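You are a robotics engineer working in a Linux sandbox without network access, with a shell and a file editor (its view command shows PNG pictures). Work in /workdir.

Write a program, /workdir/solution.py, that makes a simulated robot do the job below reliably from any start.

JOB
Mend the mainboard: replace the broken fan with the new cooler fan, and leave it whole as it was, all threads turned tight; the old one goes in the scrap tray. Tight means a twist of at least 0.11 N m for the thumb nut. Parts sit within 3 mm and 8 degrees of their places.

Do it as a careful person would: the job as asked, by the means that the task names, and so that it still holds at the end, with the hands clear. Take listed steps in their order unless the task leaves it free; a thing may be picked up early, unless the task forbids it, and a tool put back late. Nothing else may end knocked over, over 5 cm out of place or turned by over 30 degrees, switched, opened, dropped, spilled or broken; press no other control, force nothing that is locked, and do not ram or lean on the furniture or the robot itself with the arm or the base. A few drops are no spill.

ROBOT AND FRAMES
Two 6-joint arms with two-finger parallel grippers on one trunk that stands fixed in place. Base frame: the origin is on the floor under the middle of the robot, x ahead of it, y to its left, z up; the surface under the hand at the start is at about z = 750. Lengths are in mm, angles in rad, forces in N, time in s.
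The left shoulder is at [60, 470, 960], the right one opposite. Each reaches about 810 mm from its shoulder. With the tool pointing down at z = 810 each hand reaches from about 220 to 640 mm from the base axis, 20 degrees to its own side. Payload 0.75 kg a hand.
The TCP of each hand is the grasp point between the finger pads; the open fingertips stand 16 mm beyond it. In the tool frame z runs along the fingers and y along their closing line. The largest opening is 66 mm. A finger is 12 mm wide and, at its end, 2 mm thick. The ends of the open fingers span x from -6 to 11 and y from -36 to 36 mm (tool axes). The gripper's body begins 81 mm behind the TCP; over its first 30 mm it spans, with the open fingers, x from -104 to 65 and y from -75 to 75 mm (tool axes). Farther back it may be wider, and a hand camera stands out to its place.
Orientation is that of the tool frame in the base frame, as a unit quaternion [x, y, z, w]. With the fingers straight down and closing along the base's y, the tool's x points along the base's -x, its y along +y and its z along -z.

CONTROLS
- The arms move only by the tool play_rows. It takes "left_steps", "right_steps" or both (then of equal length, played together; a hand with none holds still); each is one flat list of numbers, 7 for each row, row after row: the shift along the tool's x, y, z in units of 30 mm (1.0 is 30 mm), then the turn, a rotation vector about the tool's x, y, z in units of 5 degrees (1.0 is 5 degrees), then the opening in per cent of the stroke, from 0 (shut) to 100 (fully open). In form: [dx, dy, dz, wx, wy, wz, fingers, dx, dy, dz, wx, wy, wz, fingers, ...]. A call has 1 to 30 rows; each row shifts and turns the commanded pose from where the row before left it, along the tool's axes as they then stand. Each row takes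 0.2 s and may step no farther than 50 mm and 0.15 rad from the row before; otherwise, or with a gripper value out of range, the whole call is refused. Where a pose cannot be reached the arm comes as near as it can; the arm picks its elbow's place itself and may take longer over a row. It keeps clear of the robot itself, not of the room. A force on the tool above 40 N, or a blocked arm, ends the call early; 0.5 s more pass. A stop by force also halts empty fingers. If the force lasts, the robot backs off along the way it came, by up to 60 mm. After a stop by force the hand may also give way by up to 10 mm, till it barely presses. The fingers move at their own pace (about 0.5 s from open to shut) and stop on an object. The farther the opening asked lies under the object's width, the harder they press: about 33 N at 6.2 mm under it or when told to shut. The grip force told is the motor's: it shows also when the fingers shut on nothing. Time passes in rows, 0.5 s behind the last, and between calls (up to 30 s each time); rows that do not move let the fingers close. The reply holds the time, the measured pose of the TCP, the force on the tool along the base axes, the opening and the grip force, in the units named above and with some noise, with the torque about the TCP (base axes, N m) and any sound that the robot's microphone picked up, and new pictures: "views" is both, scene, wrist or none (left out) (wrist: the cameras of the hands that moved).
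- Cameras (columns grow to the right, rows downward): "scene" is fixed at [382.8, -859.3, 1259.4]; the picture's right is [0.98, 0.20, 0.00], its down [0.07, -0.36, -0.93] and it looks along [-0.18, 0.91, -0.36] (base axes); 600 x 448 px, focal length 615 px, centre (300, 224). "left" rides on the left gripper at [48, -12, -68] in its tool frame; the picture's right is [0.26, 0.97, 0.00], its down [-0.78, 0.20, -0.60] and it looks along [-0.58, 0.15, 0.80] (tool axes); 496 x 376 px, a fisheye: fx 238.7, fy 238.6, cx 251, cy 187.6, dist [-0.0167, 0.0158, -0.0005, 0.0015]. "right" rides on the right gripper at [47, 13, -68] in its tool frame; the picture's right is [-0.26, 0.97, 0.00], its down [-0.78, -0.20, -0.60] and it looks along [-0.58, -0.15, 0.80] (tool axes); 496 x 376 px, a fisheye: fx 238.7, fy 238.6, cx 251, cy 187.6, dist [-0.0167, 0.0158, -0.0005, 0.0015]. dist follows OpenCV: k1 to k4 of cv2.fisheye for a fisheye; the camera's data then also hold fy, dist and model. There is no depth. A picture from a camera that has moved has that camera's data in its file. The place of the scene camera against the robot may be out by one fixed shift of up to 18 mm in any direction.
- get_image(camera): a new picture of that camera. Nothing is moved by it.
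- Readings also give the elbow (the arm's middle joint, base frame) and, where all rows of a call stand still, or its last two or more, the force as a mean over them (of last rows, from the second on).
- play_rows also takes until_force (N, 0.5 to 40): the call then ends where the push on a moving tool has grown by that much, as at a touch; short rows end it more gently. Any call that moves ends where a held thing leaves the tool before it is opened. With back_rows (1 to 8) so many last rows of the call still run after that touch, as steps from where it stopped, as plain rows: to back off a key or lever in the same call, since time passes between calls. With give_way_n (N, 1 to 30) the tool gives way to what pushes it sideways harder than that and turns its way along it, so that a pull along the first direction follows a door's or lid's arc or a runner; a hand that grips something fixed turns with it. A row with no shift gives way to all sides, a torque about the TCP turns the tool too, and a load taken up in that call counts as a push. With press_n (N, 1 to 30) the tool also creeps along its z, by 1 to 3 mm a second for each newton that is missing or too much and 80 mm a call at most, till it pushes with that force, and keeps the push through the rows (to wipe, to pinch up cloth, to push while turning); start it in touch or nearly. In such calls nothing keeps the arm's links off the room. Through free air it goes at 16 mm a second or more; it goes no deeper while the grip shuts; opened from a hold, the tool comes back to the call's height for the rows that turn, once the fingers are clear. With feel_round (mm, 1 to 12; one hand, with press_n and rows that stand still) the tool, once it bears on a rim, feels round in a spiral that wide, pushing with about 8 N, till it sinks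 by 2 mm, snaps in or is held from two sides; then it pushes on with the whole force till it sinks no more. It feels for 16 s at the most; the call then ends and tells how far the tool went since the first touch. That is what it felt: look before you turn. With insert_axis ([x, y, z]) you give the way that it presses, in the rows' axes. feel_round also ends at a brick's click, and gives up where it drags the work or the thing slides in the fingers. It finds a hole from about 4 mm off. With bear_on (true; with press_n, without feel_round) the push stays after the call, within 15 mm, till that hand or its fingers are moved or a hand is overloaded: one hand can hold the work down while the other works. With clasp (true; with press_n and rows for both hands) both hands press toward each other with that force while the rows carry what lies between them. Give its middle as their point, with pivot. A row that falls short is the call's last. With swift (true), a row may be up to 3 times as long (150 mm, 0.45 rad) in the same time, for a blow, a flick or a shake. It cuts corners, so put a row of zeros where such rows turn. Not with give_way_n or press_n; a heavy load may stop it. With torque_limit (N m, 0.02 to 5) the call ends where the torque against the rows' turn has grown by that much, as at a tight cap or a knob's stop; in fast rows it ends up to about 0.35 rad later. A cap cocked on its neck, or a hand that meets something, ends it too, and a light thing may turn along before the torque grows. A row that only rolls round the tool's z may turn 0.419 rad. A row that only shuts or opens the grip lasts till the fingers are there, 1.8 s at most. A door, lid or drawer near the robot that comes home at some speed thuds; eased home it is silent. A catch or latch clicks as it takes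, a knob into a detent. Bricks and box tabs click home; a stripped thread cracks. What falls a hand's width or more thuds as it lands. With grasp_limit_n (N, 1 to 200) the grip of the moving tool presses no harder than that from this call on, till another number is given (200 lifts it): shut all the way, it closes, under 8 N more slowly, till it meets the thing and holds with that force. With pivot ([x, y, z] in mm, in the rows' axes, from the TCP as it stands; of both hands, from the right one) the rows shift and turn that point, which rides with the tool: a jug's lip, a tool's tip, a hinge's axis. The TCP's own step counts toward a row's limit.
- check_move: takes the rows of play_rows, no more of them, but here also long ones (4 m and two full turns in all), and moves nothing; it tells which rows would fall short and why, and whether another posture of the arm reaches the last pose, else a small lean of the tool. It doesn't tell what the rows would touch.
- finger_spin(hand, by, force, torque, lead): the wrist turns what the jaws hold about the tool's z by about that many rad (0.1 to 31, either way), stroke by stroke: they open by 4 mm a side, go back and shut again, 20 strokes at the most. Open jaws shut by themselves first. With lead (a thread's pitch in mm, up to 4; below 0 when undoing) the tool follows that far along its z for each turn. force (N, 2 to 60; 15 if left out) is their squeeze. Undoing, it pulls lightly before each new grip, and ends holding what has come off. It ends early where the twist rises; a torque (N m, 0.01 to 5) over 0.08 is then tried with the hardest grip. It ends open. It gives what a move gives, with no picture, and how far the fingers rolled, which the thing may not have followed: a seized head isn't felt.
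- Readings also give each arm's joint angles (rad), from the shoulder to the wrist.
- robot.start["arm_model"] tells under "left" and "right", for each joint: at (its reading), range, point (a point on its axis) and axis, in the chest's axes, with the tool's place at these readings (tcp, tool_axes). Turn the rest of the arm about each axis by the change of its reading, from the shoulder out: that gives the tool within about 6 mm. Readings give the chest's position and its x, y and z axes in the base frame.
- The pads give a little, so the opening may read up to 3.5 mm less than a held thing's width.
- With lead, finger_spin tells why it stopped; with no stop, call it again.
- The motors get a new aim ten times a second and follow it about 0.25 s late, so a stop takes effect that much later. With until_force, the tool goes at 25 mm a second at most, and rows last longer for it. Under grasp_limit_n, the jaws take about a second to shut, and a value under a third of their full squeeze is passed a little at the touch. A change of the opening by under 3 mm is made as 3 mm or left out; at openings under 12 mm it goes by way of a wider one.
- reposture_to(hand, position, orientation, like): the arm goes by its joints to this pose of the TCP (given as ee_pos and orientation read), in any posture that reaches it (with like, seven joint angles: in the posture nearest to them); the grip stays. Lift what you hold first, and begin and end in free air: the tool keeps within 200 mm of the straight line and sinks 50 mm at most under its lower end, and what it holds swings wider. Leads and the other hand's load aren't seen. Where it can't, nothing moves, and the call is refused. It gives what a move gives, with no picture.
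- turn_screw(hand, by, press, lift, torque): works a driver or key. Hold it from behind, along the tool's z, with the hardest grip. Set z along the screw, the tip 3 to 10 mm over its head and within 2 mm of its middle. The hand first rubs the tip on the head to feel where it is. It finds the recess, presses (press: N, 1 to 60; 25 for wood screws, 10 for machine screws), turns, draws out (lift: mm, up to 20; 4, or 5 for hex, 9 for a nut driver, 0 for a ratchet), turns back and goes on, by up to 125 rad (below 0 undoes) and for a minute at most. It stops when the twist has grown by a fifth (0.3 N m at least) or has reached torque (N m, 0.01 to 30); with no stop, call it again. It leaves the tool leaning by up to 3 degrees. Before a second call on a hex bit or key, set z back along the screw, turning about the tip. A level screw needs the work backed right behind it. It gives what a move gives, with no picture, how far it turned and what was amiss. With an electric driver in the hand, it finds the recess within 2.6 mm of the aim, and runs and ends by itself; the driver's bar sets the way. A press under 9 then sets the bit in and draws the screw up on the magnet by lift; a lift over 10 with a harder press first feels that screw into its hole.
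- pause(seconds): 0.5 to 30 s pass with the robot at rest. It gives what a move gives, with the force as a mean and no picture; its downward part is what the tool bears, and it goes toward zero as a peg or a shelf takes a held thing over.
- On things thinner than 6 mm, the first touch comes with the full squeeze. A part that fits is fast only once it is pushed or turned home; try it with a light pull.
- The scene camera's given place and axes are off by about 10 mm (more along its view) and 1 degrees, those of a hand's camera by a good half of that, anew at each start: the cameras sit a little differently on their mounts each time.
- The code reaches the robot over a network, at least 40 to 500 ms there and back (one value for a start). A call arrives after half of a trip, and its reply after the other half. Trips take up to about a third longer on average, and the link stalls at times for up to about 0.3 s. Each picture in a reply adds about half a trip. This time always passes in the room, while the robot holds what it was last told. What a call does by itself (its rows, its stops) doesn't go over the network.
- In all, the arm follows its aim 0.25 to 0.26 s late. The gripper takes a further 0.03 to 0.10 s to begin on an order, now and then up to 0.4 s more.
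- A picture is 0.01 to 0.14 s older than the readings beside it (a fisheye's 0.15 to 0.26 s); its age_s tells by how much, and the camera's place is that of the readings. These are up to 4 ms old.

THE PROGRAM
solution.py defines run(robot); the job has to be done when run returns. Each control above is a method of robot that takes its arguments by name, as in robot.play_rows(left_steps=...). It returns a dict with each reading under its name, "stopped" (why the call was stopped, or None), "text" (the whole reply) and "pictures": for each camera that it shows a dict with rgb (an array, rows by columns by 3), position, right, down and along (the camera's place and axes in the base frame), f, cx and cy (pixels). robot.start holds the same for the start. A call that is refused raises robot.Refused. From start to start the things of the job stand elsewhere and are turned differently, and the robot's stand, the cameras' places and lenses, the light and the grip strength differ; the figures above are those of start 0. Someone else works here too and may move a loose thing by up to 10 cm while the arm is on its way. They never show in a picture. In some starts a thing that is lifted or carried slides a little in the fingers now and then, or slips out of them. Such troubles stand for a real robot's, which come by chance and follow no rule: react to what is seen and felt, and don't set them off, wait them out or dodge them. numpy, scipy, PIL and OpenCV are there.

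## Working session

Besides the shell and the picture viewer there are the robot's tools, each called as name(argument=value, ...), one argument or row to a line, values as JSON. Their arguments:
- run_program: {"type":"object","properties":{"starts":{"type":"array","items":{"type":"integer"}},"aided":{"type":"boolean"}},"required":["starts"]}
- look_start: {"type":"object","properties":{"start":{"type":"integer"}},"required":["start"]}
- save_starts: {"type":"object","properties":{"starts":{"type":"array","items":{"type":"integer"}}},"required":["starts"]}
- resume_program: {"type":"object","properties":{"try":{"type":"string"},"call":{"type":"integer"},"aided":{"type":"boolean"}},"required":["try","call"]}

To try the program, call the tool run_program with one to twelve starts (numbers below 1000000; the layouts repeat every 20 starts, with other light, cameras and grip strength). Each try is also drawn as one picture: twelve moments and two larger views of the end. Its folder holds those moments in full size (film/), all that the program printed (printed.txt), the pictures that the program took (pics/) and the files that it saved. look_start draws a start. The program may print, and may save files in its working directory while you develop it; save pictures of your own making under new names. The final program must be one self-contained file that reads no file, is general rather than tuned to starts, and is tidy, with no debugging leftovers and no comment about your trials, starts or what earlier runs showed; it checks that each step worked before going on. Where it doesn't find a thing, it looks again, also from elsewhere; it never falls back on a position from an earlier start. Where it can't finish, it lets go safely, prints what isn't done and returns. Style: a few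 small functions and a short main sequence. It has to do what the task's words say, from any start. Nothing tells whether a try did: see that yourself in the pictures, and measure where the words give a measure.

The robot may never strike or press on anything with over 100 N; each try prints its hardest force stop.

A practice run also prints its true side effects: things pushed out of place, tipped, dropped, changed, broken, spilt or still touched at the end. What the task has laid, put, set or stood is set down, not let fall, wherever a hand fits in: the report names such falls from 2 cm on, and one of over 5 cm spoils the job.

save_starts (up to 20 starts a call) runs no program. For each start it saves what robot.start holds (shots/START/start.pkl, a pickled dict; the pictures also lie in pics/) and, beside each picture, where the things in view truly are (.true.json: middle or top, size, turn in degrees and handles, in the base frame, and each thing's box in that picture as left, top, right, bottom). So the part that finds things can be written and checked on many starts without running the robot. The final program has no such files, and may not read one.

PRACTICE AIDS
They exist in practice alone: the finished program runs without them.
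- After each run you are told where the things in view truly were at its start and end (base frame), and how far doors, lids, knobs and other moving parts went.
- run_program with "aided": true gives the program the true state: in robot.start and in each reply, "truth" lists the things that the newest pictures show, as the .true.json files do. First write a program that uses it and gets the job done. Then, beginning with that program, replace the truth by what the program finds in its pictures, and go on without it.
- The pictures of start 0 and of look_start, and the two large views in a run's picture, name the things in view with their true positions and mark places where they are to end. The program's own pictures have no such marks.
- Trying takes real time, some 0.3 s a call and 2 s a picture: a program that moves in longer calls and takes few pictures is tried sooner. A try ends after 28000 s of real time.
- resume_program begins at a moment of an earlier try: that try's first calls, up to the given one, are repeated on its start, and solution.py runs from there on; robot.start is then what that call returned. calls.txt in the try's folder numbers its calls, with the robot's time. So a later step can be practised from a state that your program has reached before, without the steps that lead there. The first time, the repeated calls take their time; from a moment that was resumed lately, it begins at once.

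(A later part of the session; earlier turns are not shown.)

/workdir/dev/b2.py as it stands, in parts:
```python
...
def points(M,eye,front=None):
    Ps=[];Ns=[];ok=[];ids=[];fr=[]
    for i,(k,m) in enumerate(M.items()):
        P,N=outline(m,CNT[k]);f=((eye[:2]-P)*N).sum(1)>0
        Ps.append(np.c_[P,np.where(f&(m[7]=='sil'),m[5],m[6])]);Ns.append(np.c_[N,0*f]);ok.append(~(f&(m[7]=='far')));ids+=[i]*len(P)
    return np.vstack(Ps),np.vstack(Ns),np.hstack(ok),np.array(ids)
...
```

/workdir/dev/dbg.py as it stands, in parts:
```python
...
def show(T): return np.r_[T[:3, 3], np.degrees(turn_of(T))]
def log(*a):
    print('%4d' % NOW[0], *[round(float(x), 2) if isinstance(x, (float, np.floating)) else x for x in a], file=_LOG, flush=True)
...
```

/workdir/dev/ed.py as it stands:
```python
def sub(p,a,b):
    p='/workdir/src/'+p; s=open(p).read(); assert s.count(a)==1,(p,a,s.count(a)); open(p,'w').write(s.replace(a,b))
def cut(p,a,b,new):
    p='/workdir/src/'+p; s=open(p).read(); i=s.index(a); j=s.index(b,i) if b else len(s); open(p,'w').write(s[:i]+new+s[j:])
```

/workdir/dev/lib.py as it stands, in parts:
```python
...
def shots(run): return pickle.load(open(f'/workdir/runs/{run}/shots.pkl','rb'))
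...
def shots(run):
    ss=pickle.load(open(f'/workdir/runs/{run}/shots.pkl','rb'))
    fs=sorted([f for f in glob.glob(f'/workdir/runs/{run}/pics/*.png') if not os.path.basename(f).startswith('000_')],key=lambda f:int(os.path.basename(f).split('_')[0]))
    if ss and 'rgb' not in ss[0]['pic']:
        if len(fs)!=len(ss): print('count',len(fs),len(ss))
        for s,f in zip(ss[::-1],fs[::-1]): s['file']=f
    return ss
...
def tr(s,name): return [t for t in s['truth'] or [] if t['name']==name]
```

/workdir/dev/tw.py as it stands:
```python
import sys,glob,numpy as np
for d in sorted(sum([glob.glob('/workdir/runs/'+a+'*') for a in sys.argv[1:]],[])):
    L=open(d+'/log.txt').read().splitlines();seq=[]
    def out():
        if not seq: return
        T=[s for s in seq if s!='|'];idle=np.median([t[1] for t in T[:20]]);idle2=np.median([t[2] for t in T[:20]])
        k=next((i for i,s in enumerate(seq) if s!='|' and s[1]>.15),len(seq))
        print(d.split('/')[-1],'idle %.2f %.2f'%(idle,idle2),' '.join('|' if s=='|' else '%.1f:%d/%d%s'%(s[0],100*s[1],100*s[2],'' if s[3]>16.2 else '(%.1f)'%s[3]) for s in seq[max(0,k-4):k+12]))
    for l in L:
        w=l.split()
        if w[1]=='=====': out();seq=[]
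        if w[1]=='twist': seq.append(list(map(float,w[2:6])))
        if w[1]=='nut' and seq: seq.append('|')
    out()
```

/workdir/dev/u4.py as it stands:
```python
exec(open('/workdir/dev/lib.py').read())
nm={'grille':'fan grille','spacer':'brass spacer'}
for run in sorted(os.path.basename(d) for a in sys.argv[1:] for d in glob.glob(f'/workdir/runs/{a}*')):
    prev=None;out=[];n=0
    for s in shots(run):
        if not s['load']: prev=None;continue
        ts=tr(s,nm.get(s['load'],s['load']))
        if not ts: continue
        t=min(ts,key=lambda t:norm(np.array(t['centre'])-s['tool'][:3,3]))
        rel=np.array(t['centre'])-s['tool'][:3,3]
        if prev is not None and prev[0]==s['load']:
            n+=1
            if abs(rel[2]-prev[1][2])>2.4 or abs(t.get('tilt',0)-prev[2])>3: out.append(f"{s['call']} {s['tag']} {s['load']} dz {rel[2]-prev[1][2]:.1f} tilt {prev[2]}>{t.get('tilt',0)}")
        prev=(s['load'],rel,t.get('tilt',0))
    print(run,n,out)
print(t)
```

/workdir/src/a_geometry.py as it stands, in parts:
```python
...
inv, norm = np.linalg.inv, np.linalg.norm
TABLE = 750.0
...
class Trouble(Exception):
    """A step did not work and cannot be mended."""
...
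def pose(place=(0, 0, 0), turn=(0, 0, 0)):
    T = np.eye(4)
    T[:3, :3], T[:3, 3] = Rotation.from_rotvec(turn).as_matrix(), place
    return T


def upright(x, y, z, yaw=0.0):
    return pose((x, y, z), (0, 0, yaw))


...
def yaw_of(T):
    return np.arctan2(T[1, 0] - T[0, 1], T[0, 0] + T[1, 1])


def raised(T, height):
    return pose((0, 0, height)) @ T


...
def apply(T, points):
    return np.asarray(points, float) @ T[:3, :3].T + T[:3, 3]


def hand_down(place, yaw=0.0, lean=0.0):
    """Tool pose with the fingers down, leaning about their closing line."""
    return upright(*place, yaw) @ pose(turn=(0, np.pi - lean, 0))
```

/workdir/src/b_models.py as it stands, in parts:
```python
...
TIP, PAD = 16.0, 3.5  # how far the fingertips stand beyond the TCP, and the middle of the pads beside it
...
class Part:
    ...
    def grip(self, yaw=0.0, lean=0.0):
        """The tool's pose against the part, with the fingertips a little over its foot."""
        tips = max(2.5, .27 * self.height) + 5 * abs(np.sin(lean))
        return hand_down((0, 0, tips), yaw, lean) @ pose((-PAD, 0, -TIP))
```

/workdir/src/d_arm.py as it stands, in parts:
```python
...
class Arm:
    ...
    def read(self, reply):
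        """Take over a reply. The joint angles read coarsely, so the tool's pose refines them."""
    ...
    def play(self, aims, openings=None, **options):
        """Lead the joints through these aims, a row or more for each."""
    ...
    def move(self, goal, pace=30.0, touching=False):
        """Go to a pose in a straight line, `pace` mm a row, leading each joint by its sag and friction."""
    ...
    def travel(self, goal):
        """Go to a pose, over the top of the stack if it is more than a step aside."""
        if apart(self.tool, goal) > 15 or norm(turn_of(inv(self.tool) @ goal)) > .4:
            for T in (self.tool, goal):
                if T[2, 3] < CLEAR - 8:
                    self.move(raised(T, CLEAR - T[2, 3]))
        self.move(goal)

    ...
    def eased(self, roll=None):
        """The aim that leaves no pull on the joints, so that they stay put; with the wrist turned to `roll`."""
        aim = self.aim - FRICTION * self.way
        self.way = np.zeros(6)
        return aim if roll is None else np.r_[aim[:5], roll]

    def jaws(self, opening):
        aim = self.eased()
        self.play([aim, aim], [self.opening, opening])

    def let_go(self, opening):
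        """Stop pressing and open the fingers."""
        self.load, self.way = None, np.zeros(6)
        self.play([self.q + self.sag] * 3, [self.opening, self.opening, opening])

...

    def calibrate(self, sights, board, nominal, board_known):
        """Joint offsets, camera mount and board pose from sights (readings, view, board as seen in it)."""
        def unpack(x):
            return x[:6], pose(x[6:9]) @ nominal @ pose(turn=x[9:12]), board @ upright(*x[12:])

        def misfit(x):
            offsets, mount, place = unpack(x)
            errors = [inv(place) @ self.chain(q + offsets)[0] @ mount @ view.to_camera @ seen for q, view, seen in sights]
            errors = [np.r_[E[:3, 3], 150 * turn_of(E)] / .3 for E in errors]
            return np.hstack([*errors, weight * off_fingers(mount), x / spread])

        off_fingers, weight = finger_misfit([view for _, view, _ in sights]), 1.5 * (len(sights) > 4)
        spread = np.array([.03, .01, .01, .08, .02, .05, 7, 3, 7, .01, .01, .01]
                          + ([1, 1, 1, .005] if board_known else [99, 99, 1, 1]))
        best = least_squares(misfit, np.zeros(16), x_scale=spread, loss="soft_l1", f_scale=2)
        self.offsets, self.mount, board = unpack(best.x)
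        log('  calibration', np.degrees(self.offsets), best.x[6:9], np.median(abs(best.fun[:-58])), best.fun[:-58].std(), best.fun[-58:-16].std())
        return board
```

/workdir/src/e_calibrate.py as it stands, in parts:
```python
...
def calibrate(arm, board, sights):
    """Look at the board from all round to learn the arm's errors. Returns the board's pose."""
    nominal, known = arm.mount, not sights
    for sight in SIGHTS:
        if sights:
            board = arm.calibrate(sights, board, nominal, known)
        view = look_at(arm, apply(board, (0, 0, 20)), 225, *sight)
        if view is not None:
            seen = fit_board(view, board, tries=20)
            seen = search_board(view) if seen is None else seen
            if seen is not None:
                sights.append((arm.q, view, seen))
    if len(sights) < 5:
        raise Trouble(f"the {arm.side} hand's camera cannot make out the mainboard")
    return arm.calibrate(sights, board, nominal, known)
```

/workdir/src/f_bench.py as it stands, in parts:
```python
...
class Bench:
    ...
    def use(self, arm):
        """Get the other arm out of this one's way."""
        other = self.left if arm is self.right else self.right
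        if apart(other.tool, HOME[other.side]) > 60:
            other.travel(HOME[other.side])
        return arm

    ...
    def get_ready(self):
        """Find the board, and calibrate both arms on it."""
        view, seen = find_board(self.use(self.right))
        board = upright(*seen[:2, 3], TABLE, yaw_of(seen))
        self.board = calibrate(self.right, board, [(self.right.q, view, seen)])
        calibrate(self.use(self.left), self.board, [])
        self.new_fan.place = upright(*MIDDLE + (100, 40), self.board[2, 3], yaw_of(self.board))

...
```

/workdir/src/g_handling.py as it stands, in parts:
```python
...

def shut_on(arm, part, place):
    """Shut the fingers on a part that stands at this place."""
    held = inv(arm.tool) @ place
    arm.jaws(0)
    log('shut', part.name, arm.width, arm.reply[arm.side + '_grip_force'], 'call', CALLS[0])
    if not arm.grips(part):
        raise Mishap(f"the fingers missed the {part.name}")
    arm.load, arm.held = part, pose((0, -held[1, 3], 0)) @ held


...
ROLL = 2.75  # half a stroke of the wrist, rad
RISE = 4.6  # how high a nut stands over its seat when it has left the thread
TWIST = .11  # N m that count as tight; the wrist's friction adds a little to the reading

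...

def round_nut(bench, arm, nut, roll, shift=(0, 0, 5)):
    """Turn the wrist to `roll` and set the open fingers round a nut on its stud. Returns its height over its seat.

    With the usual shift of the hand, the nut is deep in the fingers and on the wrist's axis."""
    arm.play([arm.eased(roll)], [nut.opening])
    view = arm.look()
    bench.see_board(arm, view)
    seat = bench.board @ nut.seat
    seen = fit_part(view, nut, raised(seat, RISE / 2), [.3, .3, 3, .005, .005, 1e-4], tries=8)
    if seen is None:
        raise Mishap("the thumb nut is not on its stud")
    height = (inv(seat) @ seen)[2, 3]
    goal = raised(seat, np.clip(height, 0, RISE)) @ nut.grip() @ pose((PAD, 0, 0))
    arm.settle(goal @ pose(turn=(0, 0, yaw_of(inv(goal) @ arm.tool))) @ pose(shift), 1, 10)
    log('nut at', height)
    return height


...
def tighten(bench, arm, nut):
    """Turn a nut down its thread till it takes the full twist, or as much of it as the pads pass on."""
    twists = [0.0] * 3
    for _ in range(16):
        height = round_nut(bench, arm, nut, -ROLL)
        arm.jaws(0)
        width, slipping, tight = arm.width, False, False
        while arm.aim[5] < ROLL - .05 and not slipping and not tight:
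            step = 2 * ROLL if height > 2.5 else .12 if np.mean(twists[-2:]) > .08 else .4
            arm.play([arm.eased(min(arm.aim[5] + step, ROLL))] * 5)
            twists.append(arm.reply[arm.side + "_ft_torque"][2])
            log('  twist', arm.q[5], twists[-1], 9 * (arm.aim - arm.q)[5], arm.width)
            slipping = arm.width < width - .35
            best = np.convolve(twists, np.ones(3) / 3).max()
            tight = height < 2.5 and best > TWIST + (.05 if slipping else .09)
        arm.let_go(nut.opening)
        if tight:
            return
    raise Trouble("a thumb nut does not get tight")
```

View /workdir/v/z.png

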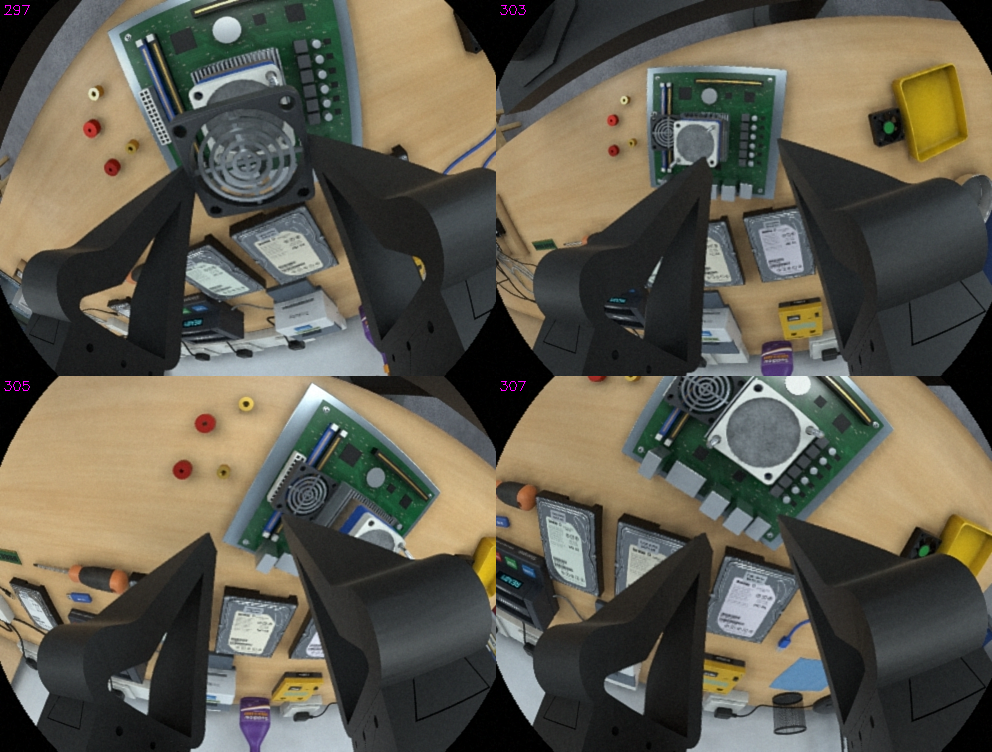

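```bash
cd /workdir && python3 - <<'E'
import sys; sys.path.insert(0,'dev')
from ed import *
sub('d_arm.py','def calibrate(self, sights, board, nominal, board_known):','def calibrate(self, sights, board, nominal):')
sub('d_arm.py','''np.array([.03, .01, .01, .08, .02, .05, 7, 3, 7, .01, .01, .01]
                          + ([1, 1, 1, .005] if board_known else [99, 99, 1, 1]))''','np.array([.001, .01, .01, .08, .02, .05, 7, 3, 7, .01, .01, .01, 99, 99, 1, 1])')
sub('d_arm.py','board @ upright(*x[12:])','upright(*board[:2, 3], TABLE, yaw_of(board)) @ upright(*x[12:])')
sub('e_calibrate.py','nominal, known = arm.mount, not sights','nominal = arm.mount')
sub('e_calibrate.py','board = arm.calibrate(sights, board, nominal, known)','board = arm.calibrate(sights, board, nominal)')
sub('e_calibrate.py','''    return arm.calibrate(sights, board, nominal, known)
''','''    return arm.calibrate(sights, board, nominal)


def align(arms, boards):
    """Find the offsets of the shoulders at which both arms have the board at one place. Returns that place."""
    def turned(angles):
        return [upright(*arm.points[0], angle) @ pose(-arm.points[0]) @ board
                for arm, board, angle in zip(arms, boards, angles)]

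    def misfit(angles):
        A, B = turned(angles)
        return np.r_[(A - B)[:2, 3], 100 * yaw_of(inv(A) @ B)]

    angles = least_squares(misfit, [0, 0]).x
    log('aligned', np.degrees(angles), misfit(angles), show(turned(angles)[0]))
    for arm, angle in zip(arms, angles):
        arm.offsets[0] += angle * arm.axes[0, 2]
    return turned(angles)[0]
''')
cut('f_bench.py','        board = upright(*seen[:2, 3], TABLE','        self.new_fan.place','''        board = calibrate(self.right, seen, [(self.right.q, view, seen)])
        self.board = align((self.right, self.left), (board, calibrate(self.use(self.left), board, [])))
''')
E
python3 build.py dev/dbg.py
```

```text
1169 lines
```

run_program(
  starts=[7,8,15,17],
  aided=true,
)

```text
start 7: the program ran to its end; ended at 1515 s after 974 calls; force stops 0; side effects: none; picture: runs/022_start7/film.png
truly, at the start (base frame, mm): mainboard middle [325.0, -176.0, 805.0], turned -83.0 degrees; cooler fan middle [367.0, 8.0, 757.0], turned -79.0 degrees; air duct middle [325.0, -176.0, 820.0], turned -83.0 degrees; dust filter middle [325.0, -176.0, 831.0], turned -83.0 degrees; fan grille middle [325.0, -176.0, 840.0], turned -83.0 degrees; brass spacer middle [303.0, -158.0, 849.0], turned -83.0 degrees; brass spacer middle [348.0, -193.0, 849.0], turned -83.0 degrees; thumb nut middle [303.0, -158.0, 860.0], turned -83.0 degrees; thumb nut middle [348.0, -193.0, 860.0], turned -83.0 degrees; broken fan middle [325.0, -176.0, 805.0], turned -83.0 degrees; scrap top [340.0, 135.0, 754.0], turned -92.0 degrees; scrap tray middle [340.0, 135.0, 765.0], turned -92.0 degrees; hard drive middle [542.0, -445.0, 760.0], turned -89.0 degrees; patch lead middle [552.0, 9.0, 753.0]; hard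 drive middle [543.0, -316.0, 760.0], turned -91.0 degrees; case screw middle [522.0, 173.0, 768.0], turned 10.0 degrees
truly, at the end (base frame, mm): mainboard middle [324.0, -176.0, 805.0], turned -83.0 degrees; cooler fan middle [324.0, -177.0, 805.0], turned -83.0 degrees; air duct middle [325.0, -177.0, 820.0], turned -83.0 degrees; dust filter middle [324.0, -177.0, 831.0], turned -83.0 degrees; fan grille middle [324.0, -176.0, 840.0], turned -83.0 degrees; brass spacer middle [302.0, -159.0, 849.0], turned -84.0 degrees; brass spacer middle [347.0, -194.0, 849.0], turned -82.0 degrees; thumb nut middle [346.0, -194.0, 860.0], turned 162.0 degrees; broken fan middle [340.0, 133.0, 761.0], turned -82.0 degrees; scrap top [340.0, 135.0, 754.0], turned -92.0 degrees; cross screwdriver middle [485.0, -605.0, 765.0], turned -86.0 degrees; scrap tray middle [340.0, 135.0, 765.0], turned -92.0 degrees; hard drive middle [542.0, -445.0, 760.0], turned -89.0 degrees; usb stick middle [550.0, -620.0, 754.0], turned -80.0 degrees; dock clone button middle [609.0, -535.0, 777.0], slid to -0.0 (shut 0.0, open 2.0); hard drive middle [543.0, -316.0, 760.0], turned -91.0 degrees
truly, parts that move: dock clone button slides from 0 (shut) to 2 (open) mm: -0 at the start, -0 to -0 on the way, -0 at the end; dock test button slides from 0 (shut) to 2 (open) mm: -0 at the start, -0 to -0 on the way, -0 at the end; dock erase button slides from 0 (shut) to 2 (open) mm: -0 at the start, -0 to -0 on the way, -0 at the end; label print button slides from 0 (shut) to 2 (open) mm: -0 at the start, -0 to -0 on the way, -0 at the end
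Trying again: the thumb nut is not where it was.
The fan is replaced and both thumb nuts are tight.

start 8: the program ran to its end; ended at 1978 s after 986 calls; force stops 0; side effects: none; picture: runs/022_start8/film.png
truly, at the start (base frame, mm): mainboard middle [322.0, -256.0, 805.0], turned -107.0 degrees; cooler fan middle [370.0, 5.0, 757.0], turned -82.0 degrees; air duct middle [322.0, -256.0, 820.0], turned -107.0 degrees; dust filter middle [322.0, -256.0, 831.0], turned -107.0 degrees; fan grille middle [322.0, -256.0, 840.0], turned -107.0 degrees; brass spacer middle [308.0, -231.0, 849.0], turned -107.0 degrees; brass spacer middle [335.0, -281.0, 849.0], turned -107.0 degrees; thumb nut middle [308.0, -231.0, 860.0], turned -107.0 degrees; thumb nut middle [335.0, -281.0, 860.0], turned -107.0 degrees; broken fan middle [322.0, -256.0, 805.0], turned -107.0 degrees; scrap top [352.0, 93.0, 754.0], turned -167.0 degrees; scrap tray middle [352.0, 93.0, 765.0], turned -167.0 degrees; patch lead middle [552.0, 9.0, 753.0]; steel parts dish middle [540.0, 185.0, 771.0], turned -90.0 degrees; hard drive middle [542.0, -445.0, 760.0], turned -89.0 degrees; left patch plug middle [618.0, 10.0, 757.0], turned -90.0 degrees
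truly, at the end (base frame, mm): mainboard middle [319.0, -258.0, 805.0], turned -106.0 degrees; cooler fan middle [320.0, -258.0, 805.0], turned -106.0 degrees; air duct middle [320.0, -257.0, 820.0], turned -106.0 degrees; dust filter middle [319.0, -258.0, 831.0], turned -106.0 degrees; fan grille middle [319.0, -258.0, 840.0], turned -106.0 degrees; brass spacer middle [306.0, -233.0, 849.0], turned -93.0 degrees; brass spacer middle [333.0, -282.0, 849.0], turned -98.0 degrees; thumb nut middle [306.0, -233.0, 860.0], turned 146.0 degrees; thumb nut middle [333.0, -282.0, 860.0], turned 158.0 degrees; broken fan middle [351.0, 97.0, 761.0], turned -107.0 degrees; scrap top [353.0, 96.0, 754.0], turned -168.0 degrees; cross screwdriver middle [485.0, -605.0, 765.0], turned -86.0 degrees; hard drive middle [542.0, -445.0, 760.0], turned -89.0 degrees; scrap tray middle [353.0, 96.0, 765.0], turned -168.0 degrees; usb stick middle [550.0, -620.0, 754.0], turned -80.0 degrees; dock clone button middle [609.0, -535.0, 777.0], slid to -0.0 (shut 0.0, open 2.0)
truly, parts that move: dock clone button slides from 0 (shut) to 2 (open) mm: -0 at the start, -0 to -0 on the way, -0 at the end; dock test button slides from 0 (shut) to 2 (open) mm: -0 at the start, -0 to -0 on the way, -0 at the end
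The fan is replaced and both thumb nuts are tight.

start 15: the program ran to its end; ended at 1641 s after 914 calls; force stops 0; side effects: none; picture: runs/022_start15/film.png
truly, at the start (base frame, mm): mainboard middle [297.0, -286.0, 805.0], turned -87.0 degrees; cooler fan middle [372.0, -90.0, 757.0], turned -89.0 degrees; air duct middle [297.0, -286.0, 820.0], turned -87.0 degrees; dust filter middle [297.0, -286.0, 831.0], turned -87.0 degrees; fan grille middle [297.0, -286.0, 840.0], turned -87.0 degrees; brass spacer middle [276.0, -267.0, 849.0], turned -87.0 degrees; brass spacer middle [319.0, -305.0, 849.0], turned -87.0 degrees; thumb nut middle [276.0, -267.0, 860.0], turned -87.0 degrees; thumb nut middle [319.0, -305.0, 860.0], turned -87.0 degrees; broken fan middle [297.0, -286.0, 805.0], turned -87.0 degrees; scrap top [314.0, 104.0, 754.0], turned -2.0 degrees; scrap tray middle [314.0, 104.0, 765.0], turned -2.0 degrees; patch lead middle [502.0, 9.0, 753.0]; hard drive middle [493.0, -316.0, 760.0], turned -91.0 degrees; hard drive middle [492.0, -185.0, 760.0], turned -88.0 degrees; case screw middle [472.0, 173.0, 768.0], turned 10.0 degrees
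truly, at the end (base frame, mm): mainboard middle [294.0, -288.0, 805.0], turned -87.0 degrees; cooler fan middle [294.0, -288.0, 805.0], turned -87.0 degrees; air duct middle [294.0, -288.0, 820.0], turned -87.0 degrees; dust filter middle [294.0, -288.0, 831.0], turned -87.0 degrees; fan grille middle [294.0, -288.0, 840.0], turned -87.0 degrees; brass spacer middle [273.0, -270.0, 849.0], turned -88.0 degrees; brass spacer middle [315.0, -308.0, 849.0], turned -88.0 degrees; thumb nut middle [273.0, -269.0, 860.0], turned 138.0 degrees; thumb nut middle [315.0, -307.0, 860.0], turned 128.0 degrees; broken fan middle [312.0, 105.0, 761.0], turned -87.0 degrees; scrap top [314.0, 104.0, 754.0], turned -2.0 degrees; cross screwdriver middle [435.0, -605.0, 765.0], turned -86.0 degrees; hard drive middle [492.0, -445.0, 760.0], turned -89.0 degrees; usb stick middle [500.0, -620.0, 754.0], turned -80.0 degrees; dock clone button middle [559.0, -535.0, 777.0], slid to -0.0 (shut 0.0, open 2.0); scrap tray middle [314.0, 104.0, 765.0], turned -2.0 degrees
truly, parts that move: dock clone button slides from 0 (shut) to 2 (open) mm: -0 at the start, -0 to -0 on the way, -0 at the end; dock test button slides from 0 (shut) to 2 (open) mm: -0 at the start, -0 to -0 on the way, -0 at the end; dock erase button slides from 0 (shut) to 2 (open) mm: -0 at the start, -0 to -0 on the way, -0 at the end; label print button slides from 0 (shut) to 2 (open) mm: -0 at the start, -0 to -0 on the way, -0 at the end
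The fan is replaced and both thumb nuts are tight.

start 17: the program ran to its end; ended at 1654 s after 1034 calls; force stops 0; side effects: none; picture: runs/022_start17/film.png
truly, at the start (base frame, mm): mainboard middle [346.0, -263.0, 805.0], turned -84.0 degrees; cooler fan middle [390.0, -45.0, 757.0], turned -86.0 degrees; air duct middle [346.0, -263.0, 820.0], turned -84.0 degrees; dust filter middle [346.0, -263.0, 831.0], turned -84.0 degrees; fan grille middle [346.0, -263.0, 840.0], turned -84.0 degrees; brass spacer middle [324.0, -246.0, 849.0], turned -84.0 degrees; brass spacer middle [368.0, -281.0, 849.0], turned -84.0 degrees; thumb nut middle [324.0, -246.0, 860.0], turned -84.0 degrees; thumb nut middle [368.0, -281.0, 860.0], turned -84.0 degrees; broken fan middle [346.0, -263.0, 805.0], turned -84.0 degrees; scrap top [340.0, 135.0, 754.0], turned -92.0 degrees; scrap tray middle [340.0, 135.0, 765.0], turned -92.0 degrees; patch lead middle [552.0, 9.0, 753.0]; hard drive middle [542.0, -185.0, 760.0], turned -89.0 degrees; case screw middle [522.0, 173.0, 768.0], turned 10.0 degrees; steel parts dish middle [540.0, 185.0, 771.0], turned -90.0 degrees
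truly, at the end (base frame, mm): mainboard middle [344.0, -263.0, 805.0], turned -84.0 degrees; cooler fan middle [344.0, -263.0, 805.0], turned -84.0 degrees; air duct middle [344.0, -263.0, 820.0], turned -84.0 degrees; dust filter middle [345.0, -263.0, 831.0], turned -84.0 degrees; fan grille middle [345.0, -263.0, 840.0], turned -84.0 degrees; brass spacer middle [323.0, -245.0, 849.0], turned -69.0 degrees; brass spacer middle [366.0, -280.0, 849.0], turned -68.0 degrees; thumb nut middle [322.0, -245.0, 860.0], turned -168.0 degrees; thumb nut middle [366.0, -281.0, 860.0], turned -160.0 degrees; broken fan middle [343.0, 130.0, 761.0], turned -85.0 degrees; scrap top [340.0, 135.0, 754.0], turned -92.0 degrees; cross screwdriver middle [485.0, -605.0, 765.0], turned -86.0 degrees; scrap tray middle [340.0, 135.0, 765.0], turned -92.0 degrees; hard drive middle [542.0, -445.0, 760.0], turned -89.0 degrees; usb stick middle [550.0, -620.0, 754.0], turned -80.0 degrees; dock clone button middle [609.0, -535.0, 777.0], slid to -0.0 (shut 0.0, open 2.0)
truly, parts that move: dock clone button slides from 0 (shut) to 2 (open) mm: -0 at the start, -0 to -0 on the way, -0 at the end; dock test button slides from 0 (shut) to 2 (open) mm: -0 at the start, -0 to -0 on the way, -0 at the end; dock erase button slides from 0 (shut) to 2 (open) mm: -0 at the start, -0 to -0 on the way, -0 at the end
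The fan is replaced and both thumb nuts are tight.
```

```bash
cd /workdir && python3 dev/rep.py 022 | cut -c1-170; python3 dev/tw.py 022; grep -h aligned runs/022*/log.txt; cat > dev/fin.py <<'E'
# true final state from the last pictures of aided runs
exec(open('/workdir/dev/lib.py').read())
for run in sorted(os.path.basename(d) for a in sys.argv[1:] for d in glob.glob(f'/workdir/runs/{a}*')):
    s=shots(run)[-1]
    if not s['truth']: continue
    b=tr(s,'mainboard')[0];B=upright(*b['centre'][:2],750,np.radians(b['yaw']+90))
    print(run,s['tag'],[(t['name'][:7],*apply(inv(B),t['centre']).round().astype(int).tolist(),round((t['yaw']-b['yaw']+180)%360-180),t.get('tilt',0)) for t in s['truth'] if t['name'] in('cooler fan','air duct','dust filter','fan grille','brass spacer','thumb nut')])
E
python3 dev/fin.py 022
```

```text
--- 022_start15 1636 
1075 caught put_on grille   slide 3 [ 0.68  0.52 10.06  0.37 -0.61  0.18] [1.4, 0.6, 10.5] [-1.34 -1.5 ]
1076 caught put_on grille   slide 4 [-0.64 -0.42  9.03  0.14 -0.27  0.18] [4.2, 2.6, 2.5] [-1.5 -1.5]
{'cooler f': 0.67, 'thumb nu': 0.72, 'spacer': 0.56, 'grille': 0.7, 'dust fil': 0.81, 'air duct': 0.76, 'broken f': 0.79} pecks 2 lineups 6 board 0.75
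--- 022_start17 1649 
127 big look_at<views_round 40 cooler fan 0.6 [-0.21 -2.46 -3.66  0.1   0.16 -2.02]
844 caught put_on cooler fan   slide 3 [ 0.81 -0.14 23.29  0.23 -0.5  -0.16] [-0.3, 0.3, 1.4] [-1.5   0.27]
859 caught put_on cooler fan   slide 3 [ 0.71  0.27 10.47  0.08 -0.3  -0.18] [-3.9, -3.7, 1.2] [-1.5   0.24]
860 caught put_on cooler fan   slide 4 [ 0.45  0.01  8.98  0.15 -0.46 -0.15] [2.5, 0.6, 4.1] [-1.5   0.07]
927 caught put_on air duct   slide 3 [-0.34 -0.47 30.51 -0.06 -0.04 -0.09] [-0.3, -0.9, 3.1] [-1.01  0.94]
1042   settled 11 [0.85 0.2  1.5 ]
{'cooler f': 0.6, 'thumb nu': 0.76, 'spacer': 0.66, 'grille': 0.73, 'dust fil': 0.78, 'air duct': 0.85, 'broken f': 0.75} pecks 2 lineups 6 board 0.72
--- 022_start7 1509 
939 caught put_on grille   slide 3 [ 0.9   0.5   9.61  0.26 -0.34 -0.05] [3.6, 3.0, 10.1] [-1.5  -1.17]
940 caught put_on grille   slide 4 [ 0.89  0.65  9.66  0.34 -0.3  -0.06] [2.2, 1.6, 12.6] [-1.5  -1.47]
941 caught put_on grille   slide 5 [ 0.77  0.54  9.63  0.35 -0.31 -0.06] [2.8, 2.3, 11.3] [-1.5 -1.5]
942 caught put_on grille   slide 6 [ 0.86  0.56  9.73  0.39 -0.39 -0.05] [4.4, 4.5, 11.4] [-1.5 -1.5]
943 caught put_on grille   slide 7 [ 0.9   0.4   9.8   0.4  -0.38 -0.07] [-1.0, 1.1, 8.9] [-1.5 -1.5]
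990 caught put_on spacer   slide 3 [ 2.49 -0.54 16.57 -0.12 -1.09  0.43] [-0.7, -0.9, 5.9] [-1.5  -0.24]
991 caught put_on spacer   slide 4 [ 3.52  0.51 16.37 -0.2  -1.06  0.42] [-5.1, -7.7, 2.2] [-1.5   0.08]
992 caught put_on spacer   slide 5 [ 3.53  0.52 16.44 -0.19 -1.06  0.42] [3.8, 5.1, -1.3] [-1.5  -0.23]
993 caught put_on spacer   slide 6 [ 3.6   0.57 16.51 -0.13 -1.11  0.49] [1.2, 1.4, 10.2] [-1.5  -0.54]
994 caught put_on spacer   slide 7 [ 3.53  0.59 16.58 -0.12 -1.11  0.49] [5.5, 7.3, -1.2] [-1.5  -0.88]
1270 MISHAP the thumb nut is not where it was call 817
{'cooler f': 0.77, 'thumb nu': 0.71, 'spacer': 0.6, 'grille': 0.76, 'dust fil': 0.83, 'air duct': 0.82, 'broken f': 0.85} pecks 2 lineups 8 board 0.77
--- 022_start8 1972 
770 big set_down<shift 348 air duct 0.87 [ 0.47 -0.04 -7.33 -0.1  -0.91 -0.28]
952 big take_from_bench<shift 434 cooler fan 0.86 [ 0.13 -1.34  3.04  0.79 -0.22  0.27]
1200 caught put_on dust filter   slide 3 [ 0.54  0.24 19.03  0.04 -0.44 -0.12] [-4.1, -2.8, 15.8] [-1.5  -0.41]
1201 caught put_on dust filter   slide 4 [ 0.52  0.3  19.03  0.04 -0.44 -0.12] [-4.5, -3.0, 15.4] [-1.5  -0.56]
1203 caught put_on dust filter   slide 5 [ 0.53  0.28 18.96  0.04 -0.43 -0.1 ] [-4.6, -2.4, 16.8] [-1.5  -0.74]
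1204 caught put_on dust filter   slide 6 [ 0.53  0.28 19.02  0.05 -0.43 -0.1 ] [-2.9, -2.1, 16.0] [-1.5  -0.91]
1206 caught put_on dust filter   slide 7 [ 0.62  0.42 19.13  0.1  -0.47 -0.09] [0.7, 0.0, 17.6] [-1.5  -1.08]
1220 caught put_on dust filter   slide 3 [ 1.01  0.24 19.08  0.32 -0.62 -0.06] [2.8, 3.8, 14.8] [-1.5  -0.87]
1221 caught put_on dust filter   slide 4 [-0.54 -0.7  16.33  0.14 -0.38 -0.07] [4.5, 2.6, 5.3] [-1.5  -1.02]
1262 big over_seat<put_on 614 grille 0.82 [ 0.1   0.03 -4.28 -0.11 -0.85 -0.08]
1393 caught put_on spacer   slide 3 [ 0.38  0.53  2.17  0.5  -0.46 -0.13] [4.8, 2.3, 4.9] [-1.5 -1.5]
1395 caught put_on spacer   slide 4 [ 0.38  0.57  1.82  0.52 -0.47 -0.12] [4.6, 1.7, 5.9] [-1.5 -1.5]
1396 caught put_on spacer   slide 5 [ 0.45  0.53  1.74  0.52 -0.46  0.04] [2.6, 2.2, 6.4] [-1.5 -1.5]
1397 caught put_on spacer   slide 6 [ 0.57  0.3   1.42  0.5  -0.46  0.02] [5.7, 3.9, 6.7] [-1.5 -1.5]
1399 caught put_on spacer   slide 7 [ 0.67  0.55  0.32  0.54 -0.51  0.05] [4.4, 4.0, 5.2] [-1.5 -1.5]
{'cooler f': 0.7, 'thumb nu': 0.73, 'spacer': 0.62, 'grille': 0.78, 'dust fil': 0.87, 'air duct': 0.87, 'broken f': 0.73} pecks 2 lineups 7 board 0.76
022_start15 idle 0.01 0.00 2.6:9/15 2.7:15/12 | -2.6:12/11 -2.5:26/13 -2.4:28/19
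022_start15 idle 0.02 0.04 2.8:2/3 | -2.4:10/11 -1.9:5/7 -1.6:25/21 -1.4:25/20 -1.3:36/28
022_start17 idle 0.02 0.05 2.0:8/11 2.4:10/13 2.5:15/17 2.7:12/17 2.7:21/23 | -2.6:7/11 -2.5:28/22 -2.4:21/20 -2.3:33/30
022_start17 idle 0.02 0.05 2.7:6/17 | -2.6:11/15 -2.5:6/11 -2.4:19/17 | -2.6:9/17 -2.5:22/23 -2.4:16/21 -2.3:14/12 -2.2:18/24
022_start7 idle 0.02 -0.07 1.3:0/-11 1.7:0/-12 2.1:0/-5 2.5:11/-2 2.7:18/7 | -2.6:12/0 -2.5:21/1 -2.4:19/6 -2.3:18/10 -2.2:28/17
022_start7 idle 0.05 -0.07 2.8:6/-4 | -2.4:12/-3 -2.2:9/-1 -2.1:17/4 -2.0:18/7 -1.9:22/6 -1.8:22/5
022_start8 idle 0.02 -0.03 1.3:-1/-5 1.7:-1/0 2.1:4/-1 2.5:8/3 2.8:18/4 | -2.6:9/3 -2.5:9/8 -2.4:12/3 -2.3:14/3 -2.1:27/14 -2.0:25/14
022_start8 idle 0.03 0.00 1.1:-3/-1 1.5:-1/0 1.9:5/3 2.3:-2/-3 2.7:16/1 2.8:4/-1 | -2.6:10/2 -2.2:3/1 -1.8:10/1 -1.4:9/1 -1.3:5/-4 -0.9:-2/1 -0.5:0/3 -0.1:3/0 0.3:9/7
 123 aligned [-0.09  0.44] [-0.    0.44  1.06] [ 303.53 -285.36  750.62    0.      0.      3.36]
 120 aligned [1.61 0.55] [-0.    0.06  0.17] [ 355.34 -261.1   750.81    0.      0.      6.53]
 116 aligned [-2.05  0.97] [0.   0.55 1.49] [ 329.08 -181.96  750.18    0.      0.      5.71]
 134 aligned [3.55 0.86] [ 0.   -1.03 -2.66] [ 318.47 -256.23  749.84    0.      0.    -14.96]
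022_start15 over_seat<check_seat [('cooler ', 0, 0, 55, 0, 0), ('air duc', 0, 0, 70, 0, 0), ('dust fi', 0, 0, 81, 0, 0), ('fan gri', 0, 0, 90, 0, 0), ('brass s', -20, 19, 99, -1, 0), ('brass s', 20, -21, 99, -1, 0), ('thumb n', -20, 20, 110, -135, 0), ('thumb n', 20, -20, 110, -145, 0)]
022_start17 over_seat<check_seat [('cooler ', 0, 0, 55, 0, 0), ('air duc', 0, 0, 70, 0, 0), ('dust fi', 1, 0, 81, 0, 0), ('fan gri', 1, 0, 90, 0, 0), ('brass s', -19, 20, 99, 15, 0), ('brass s', 20, -19, 99, 16, 0), ('thumb n', -20, 20, 110, -84, 0), ('thumb n', 20, -20, 110, -76, 0)]
022_start7 over_seat<check_seat [('cooler ', 0, -1, 55, 0, 0), ('air duc', 1, -1, 70, 0, 0), ('dust fi', 0, -1, 81, 0, 0), ('fan gri', 0, 0, 90, 0, 0), ('brass s', -20, 20, 99, -1, 0), ('brass s', 21, -21, 99, 1, 0), ('thumb n', -20, 20, 110, -87, 0), ('thumb n', 20, -21, 110, -115, 0)]
022_start8 over_seat<check_seat [('cooler ', 1, 0, 55, 0, 0), ('air duc', 1, 1, 70, 0, 0), ('dust fi', 0, 0, 81, 0, 0), ('fan gri', 0, 0, 90, 0, 0), ('brass s', -19, 20, 99, 13, 0), ('brass s', 20, -19, 99, 8, 0), ('thumb n', -19, 20, 110, -108, 0), ('thumb n', 20, -19, 110, -96, 0)]
```

```bash
cd /workdir && python3 dev/u4.py 021_start8 022 | head -5| cut -c1-600; python3 - <<'E'
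exec(open('/workdir/dev/lib.py').read())
nm={'grille':'fan grille','spacer':'brass spacer'}
for run in('022_start8',):
  for s in shots(run):
    if s['load']:
        ts=tr(s,nm.get(s['load'],s['load']))
        if not ts: continue
        t=min(ts,key=lambda t:norm(np.array(t['centre'])-s['tool'][:3,3]))
        print(s['call'],s['tag'][:22],s['load'],(np.array(t['centre'])-s['tool'][:3,3]).round(),t.get('tilt'),s['held'][:3,3].round(1))
E
grep -B3 -A30 "twist" runs/022_start8/log.txt | grep -E "twist|nut at" | tail -32 | cut -c1-60 | paste - - - -
```

```text
021_start8 16 ['390 set_down<shift broken fan dz -2.9 tilt 1>1', '553 over_seat<put_on air duct dz -2.5 tilt 1>0']
022_start15 26 []
022_start17 26 []
022_start7 28 []
022_start8 28 ['348 set_down<shift air duct dz -4.8 tilt 1>1', '614 over_seat<put_on grille dz -6.2 tilt 1>1']
107 take_from_stack<shift thumb nut [ -0.  -2. -13.] 0 [ 4.2  0.  19.7]
111 set_down<shift thumb nut [ -2.   1. -12.] 1 [ 4.3 -0.1 19.3]
191 take_from_stack<shift thumb nut [  1.  -2. -14.] 2 [ 3.6  0.  19.6]
195 set_down<shift thumb nut [ -3.   2. -12.] 1 [ 4.1 -0.  18.8]
221 take_from_stack<shift spacer [ -1.   1. -12.] 1 [ 3.2  0.  18.3]
225 set_down<shift spacer [ -2.   1. -12.] 1 [ 2.9 -0.2 18.8]
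250 take_from_stack<shift spacer [ -1.   1. -15.] 0 [ 3.3  0.  19. ]
254 set_down<shift spacer [ -4.   2. -12.] 0 [ 3.9 -0.3 19.7]
283 take_from_stack<shift grille [ -1.   1. -15.] 1 [ 3.2  0.  18.6]
287 set_down<shift grille [ -5.   2. -16.] 1 [ 3.2 -0.3 19.4]
314 take_from_stack<shift dust filter [ -2.   1. -14.] 1 [ 4.   0.  18.6]
318 set_down<shift dust filter [ -5.   1. -12.] 0 [ 4.6 -0.3 19.1]
344 take_from_stack<shift air duct [ -0.   1. -12.] 1 [ 2.9  0.  19.4]
348 set_down<shift air duct [ -5.   1. -17.] 1 [ 3.7 -0.3 20.1]
380 take_from_stack<shift broken fan [ -1.   2. -11.] 1 [ 3.3  0.  19.4]
384 set_down<shift broken fan [  4.  -0. -13.] 0 [ 4.  -0.2 20.1]
409 take_from_bench<scrap broken fan [  4.  -5. -12.] 0 [ 3.5  0.  20.3]
412 scrap<persist broken fan [  5.  -6. -11.] 1 [ 4.7  0.3 19.4]
414 set_down<scrap broken fan [  5.  -5. -10.] 1 [ 4.7  0.3 19.4]
448 take_from_bench<shift cooler fan [  8.  -5. -12.] 0 [ 3.1  0.  19.6]
452 set_down<shift cooler fan [  7.  -4. -13.] 1 [ 3.1 -0.3 19.2]
474 take_from_bench<put_on cooler fan [  4.  -0. -14.] 0 [ 3.  0. 20.]
477 over_seat<put_on cooler fan [ -1.   2. -12.] 1 [ 3.3 -0.3 20.9]
479 line_up<slide_on cooler fan [ -1.   1. -12.] 1 [ 3.3 -0.2 20.8]
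524 take_from_bench<put_on air duct [ -6.   1. -10.] 1 [ 3.8  0.  19.8]
527 over_seat<put_on air duct [ -2.   2. -11.] 0 [ 4.4 -0.3 19.9]
531 line_up<slide_on air duct [ -2.   1. -11.] 0 [ 4.5 -0.2 19.7]
561 take_from_bench<put_on dust filter [ -4.   0. -11.] 0 [ 3.7  0.  18. ]
564 over_seat<put_on dust filter [ -1.   2. -13.] 0 [ 4.2 -0.3 18. ]
568 line_up<slide_on dust filter [ -2.   1. -12.] 0 [ 4.3 -0.3 17.8]
586 line_up<slide_on dust filter [ -2.   1. -12.] 0 [ 4.3 -0.3 17.8]
611 take_from_bench<put_on grille [ -5.   2. -11.] 1 [ 3.1  0.  17.6]
614 over_seat<put_on grille [ -1.   1. -17.] 1 [ 3.5 -0.3 17.9]
616 line_up<slide_on grille [ -1.   1. -16.] 0 [ 3.4 -0.3 22.2]
638 take_from_bench<put_on spacer [ -5.   2. -10.] 1 [ 3.9  0.  18.2]
641 over_seat<put_on spacer [ -2.   1. -12.] 1 [ 4.5 -0.4 18.1]
646 line_up<slide_on spacer [ -2.   2. -12.] 2 [ 4.5 -0.3 17.6]
668 take_from_bench<put_on spacer [ -2.   2. -12.] 1 [ 3.3  0.  18.5]
671 over_seat<put_on spacer [ -1.   1. -12.] 1 [ 3.3 -0.5 18.6]
677 line_up<slide_on spacer [ -2.   1. -12.] 0 [ 3.6 -0.3 18.2]
709 take_from_bench<put_on thumb nut [ -2.   2. -12.] 1 [ 3.4  0.  19.8]
712 over_seat<put_on thumb nut [ -0.   2. -14.] 1 [ 4.1 -0.1 19.7]
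723 line_up<start_nut thumb nut [  1.   1. -14.] 1 [ 3.9 -0.1 19.8]
857 take_from_bench<put_on thumb nut [ -2.   1. -12.] 0 [ 3.  0. 19.]
860 over_seat<put_on thumb nut [ -1.   1. -13.] 1 [ 3.3 -0.1 18.6]
872 line_up<start_nut thumb nut [  1.   0. -12.] 1 [ 3.7 -0.1 18.5]
1879   twist -0.9 -0.04 -0.06 16.8	1881   twist -0.5 -0.02 -0.07 16.8	1884   twist -0.11 0.05 0.03 16.8	1886   twist 0.29 0.0 -0.03 16.8
1888   twist 0.69 0.05 0.04 16.8	1890   twist 1.09 -0.03 -0.01 16.8	1892   twist 1.49 -0.01 0.0 16.8	1894   twist 1.89 0.05 0.03 16.8
1895   twist 2.3 -0.02 -0.03 16.8	1897   twist 2.69 0.16 0.01 16.8	1899   twist 2.75 0.04 -0.01 16.8	1908 nut at 1.23
1912   twist -2.62 0.1 0.02 16.5	1914   twist -2.22 0.03 0.01 16.5	1916   twist -1.82 0.1 0.01 16.5	1918   twist -1.42 0.09 0.01 16.5
1920   twist -1.3 0.05 -0.04 16.5	1922   twist -0.9 -0.02 0.01 16.5	1924   twist -0.5 0.0 0.03 16.5	1926   twist -0.1 0.03 -0.0 16.5
1928   twist 0.29 0.09 0.07 16.5	1930   twist 0.7 0.07 0.03 16.5	1932   twist 1.1 0.06 0.01 16.5	1934   twist 1.5 0.03 0.01 16.5
1936   twist 1.89 0.1 0.07 16.5	1938   twist 2.29 0.12 0.09 16.5	1940   twist 2.41 0.04 0.06 16.5	1942   twist 2.73 0.16 0.17 16.5
1950 nut at 0.64	1954   twist -2.63 0.17 0.05 16.5	1956   twist -2.52 0.24 0.15 16.5	1958   twist -2.41 0.24 0.2 16.5
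```

```bash
cd /workdir && python3 - <<'E'
import sys; sys.path.insert(0,'dev')
from ed import *
cut('b_models.py','        tips = max(2.5','\n\n#' if False else None,'''        return hand_down((0, 0, 2.2 + 5 * abs(np.sin(lean))), yaw, lean) @ pose((-PAD, 0, -TIP))
''')
cut('g_handling.py','def shut_on','    arm.jaws(0)','''def shut_on(arm, part, place, deeper=1.5):
    """Shut the fingers on a part that stands at this place, after a last soft step down."""
    if deeper:
        arm.move(raised(arm.tool, -deeper), touching=True)
    held = inv(arm.tool) @ place
''')
sub('g_handling.py','''    shut_on(arm, part, place)
    part.seated''','''    shut_on(arm, part, place, 1.5 * part.round)
    part.seated''')
sub('g_handling.py','shift=(0, 0, 5)','shift=(0, 0, 4)')
cut('g_handling.py','    twists = [0.0] * 3','    raise Trouble("a thumb nut does not get tight")','''    twists, slips = [], 0
    for _ in range(16):
        height = round_nut(bench, arm, nut, -ROLL)
        arm.jaws(0)
        width, slipping, tight = arm.width, False, False
        while arm.aim[5] < ROLL - .05 and not slipping and not tight:
            step = 2 * ROLL if height > 2.5 else .12 if sum(twists[-2:]) > .16 else .4
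            arm.play([arm.eased(min(arm.aim[5] + step, ROLL))] * 3)
            twists.append(arm.reply[arm.side + "_ft_torque"][2])
            log('  twist', arm.q[5], twists[-1], 9 * (arm.aim - arm.q)[5], arm.width)
            slipping = arm.width < width - .35
            slips += slipping
            twist = np.convolve(twists, np.ones(3) / 3).max() - min(np.median(twists), .05)
            tight = height < 2.5 and twist > TWIST + (.07 if slips < 3 else .02)
        arm.let_go(nut.opening)
        if tight:
            log('tight', twist, slips)
            return
''')
sub('g_handling.py',"; the wrist's friction adds a little to the reading","")
sub('g_handling.py','or as much of it as the pads pass on."""','''or as much of it as the pads pass on.

    The twist is the best mean of three readings, less what the wrist shows while the nut runs free."""''')
E
tail -5 src/b_models.py; python3 build.py dev/dbg.py
```

```text
        self.shape = np.vstack(lines)

    def grip(self, yaw=0.0, lean=0.0):
        """The tool's pose against the part, with the fingertips a little over its foot."""
        return hand_down((0, 0, 2.2 + 5 * abs(np.sin(lean))), yaw, lean) @ pose((-PAD, 0, -TIP))
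1174 lines
```

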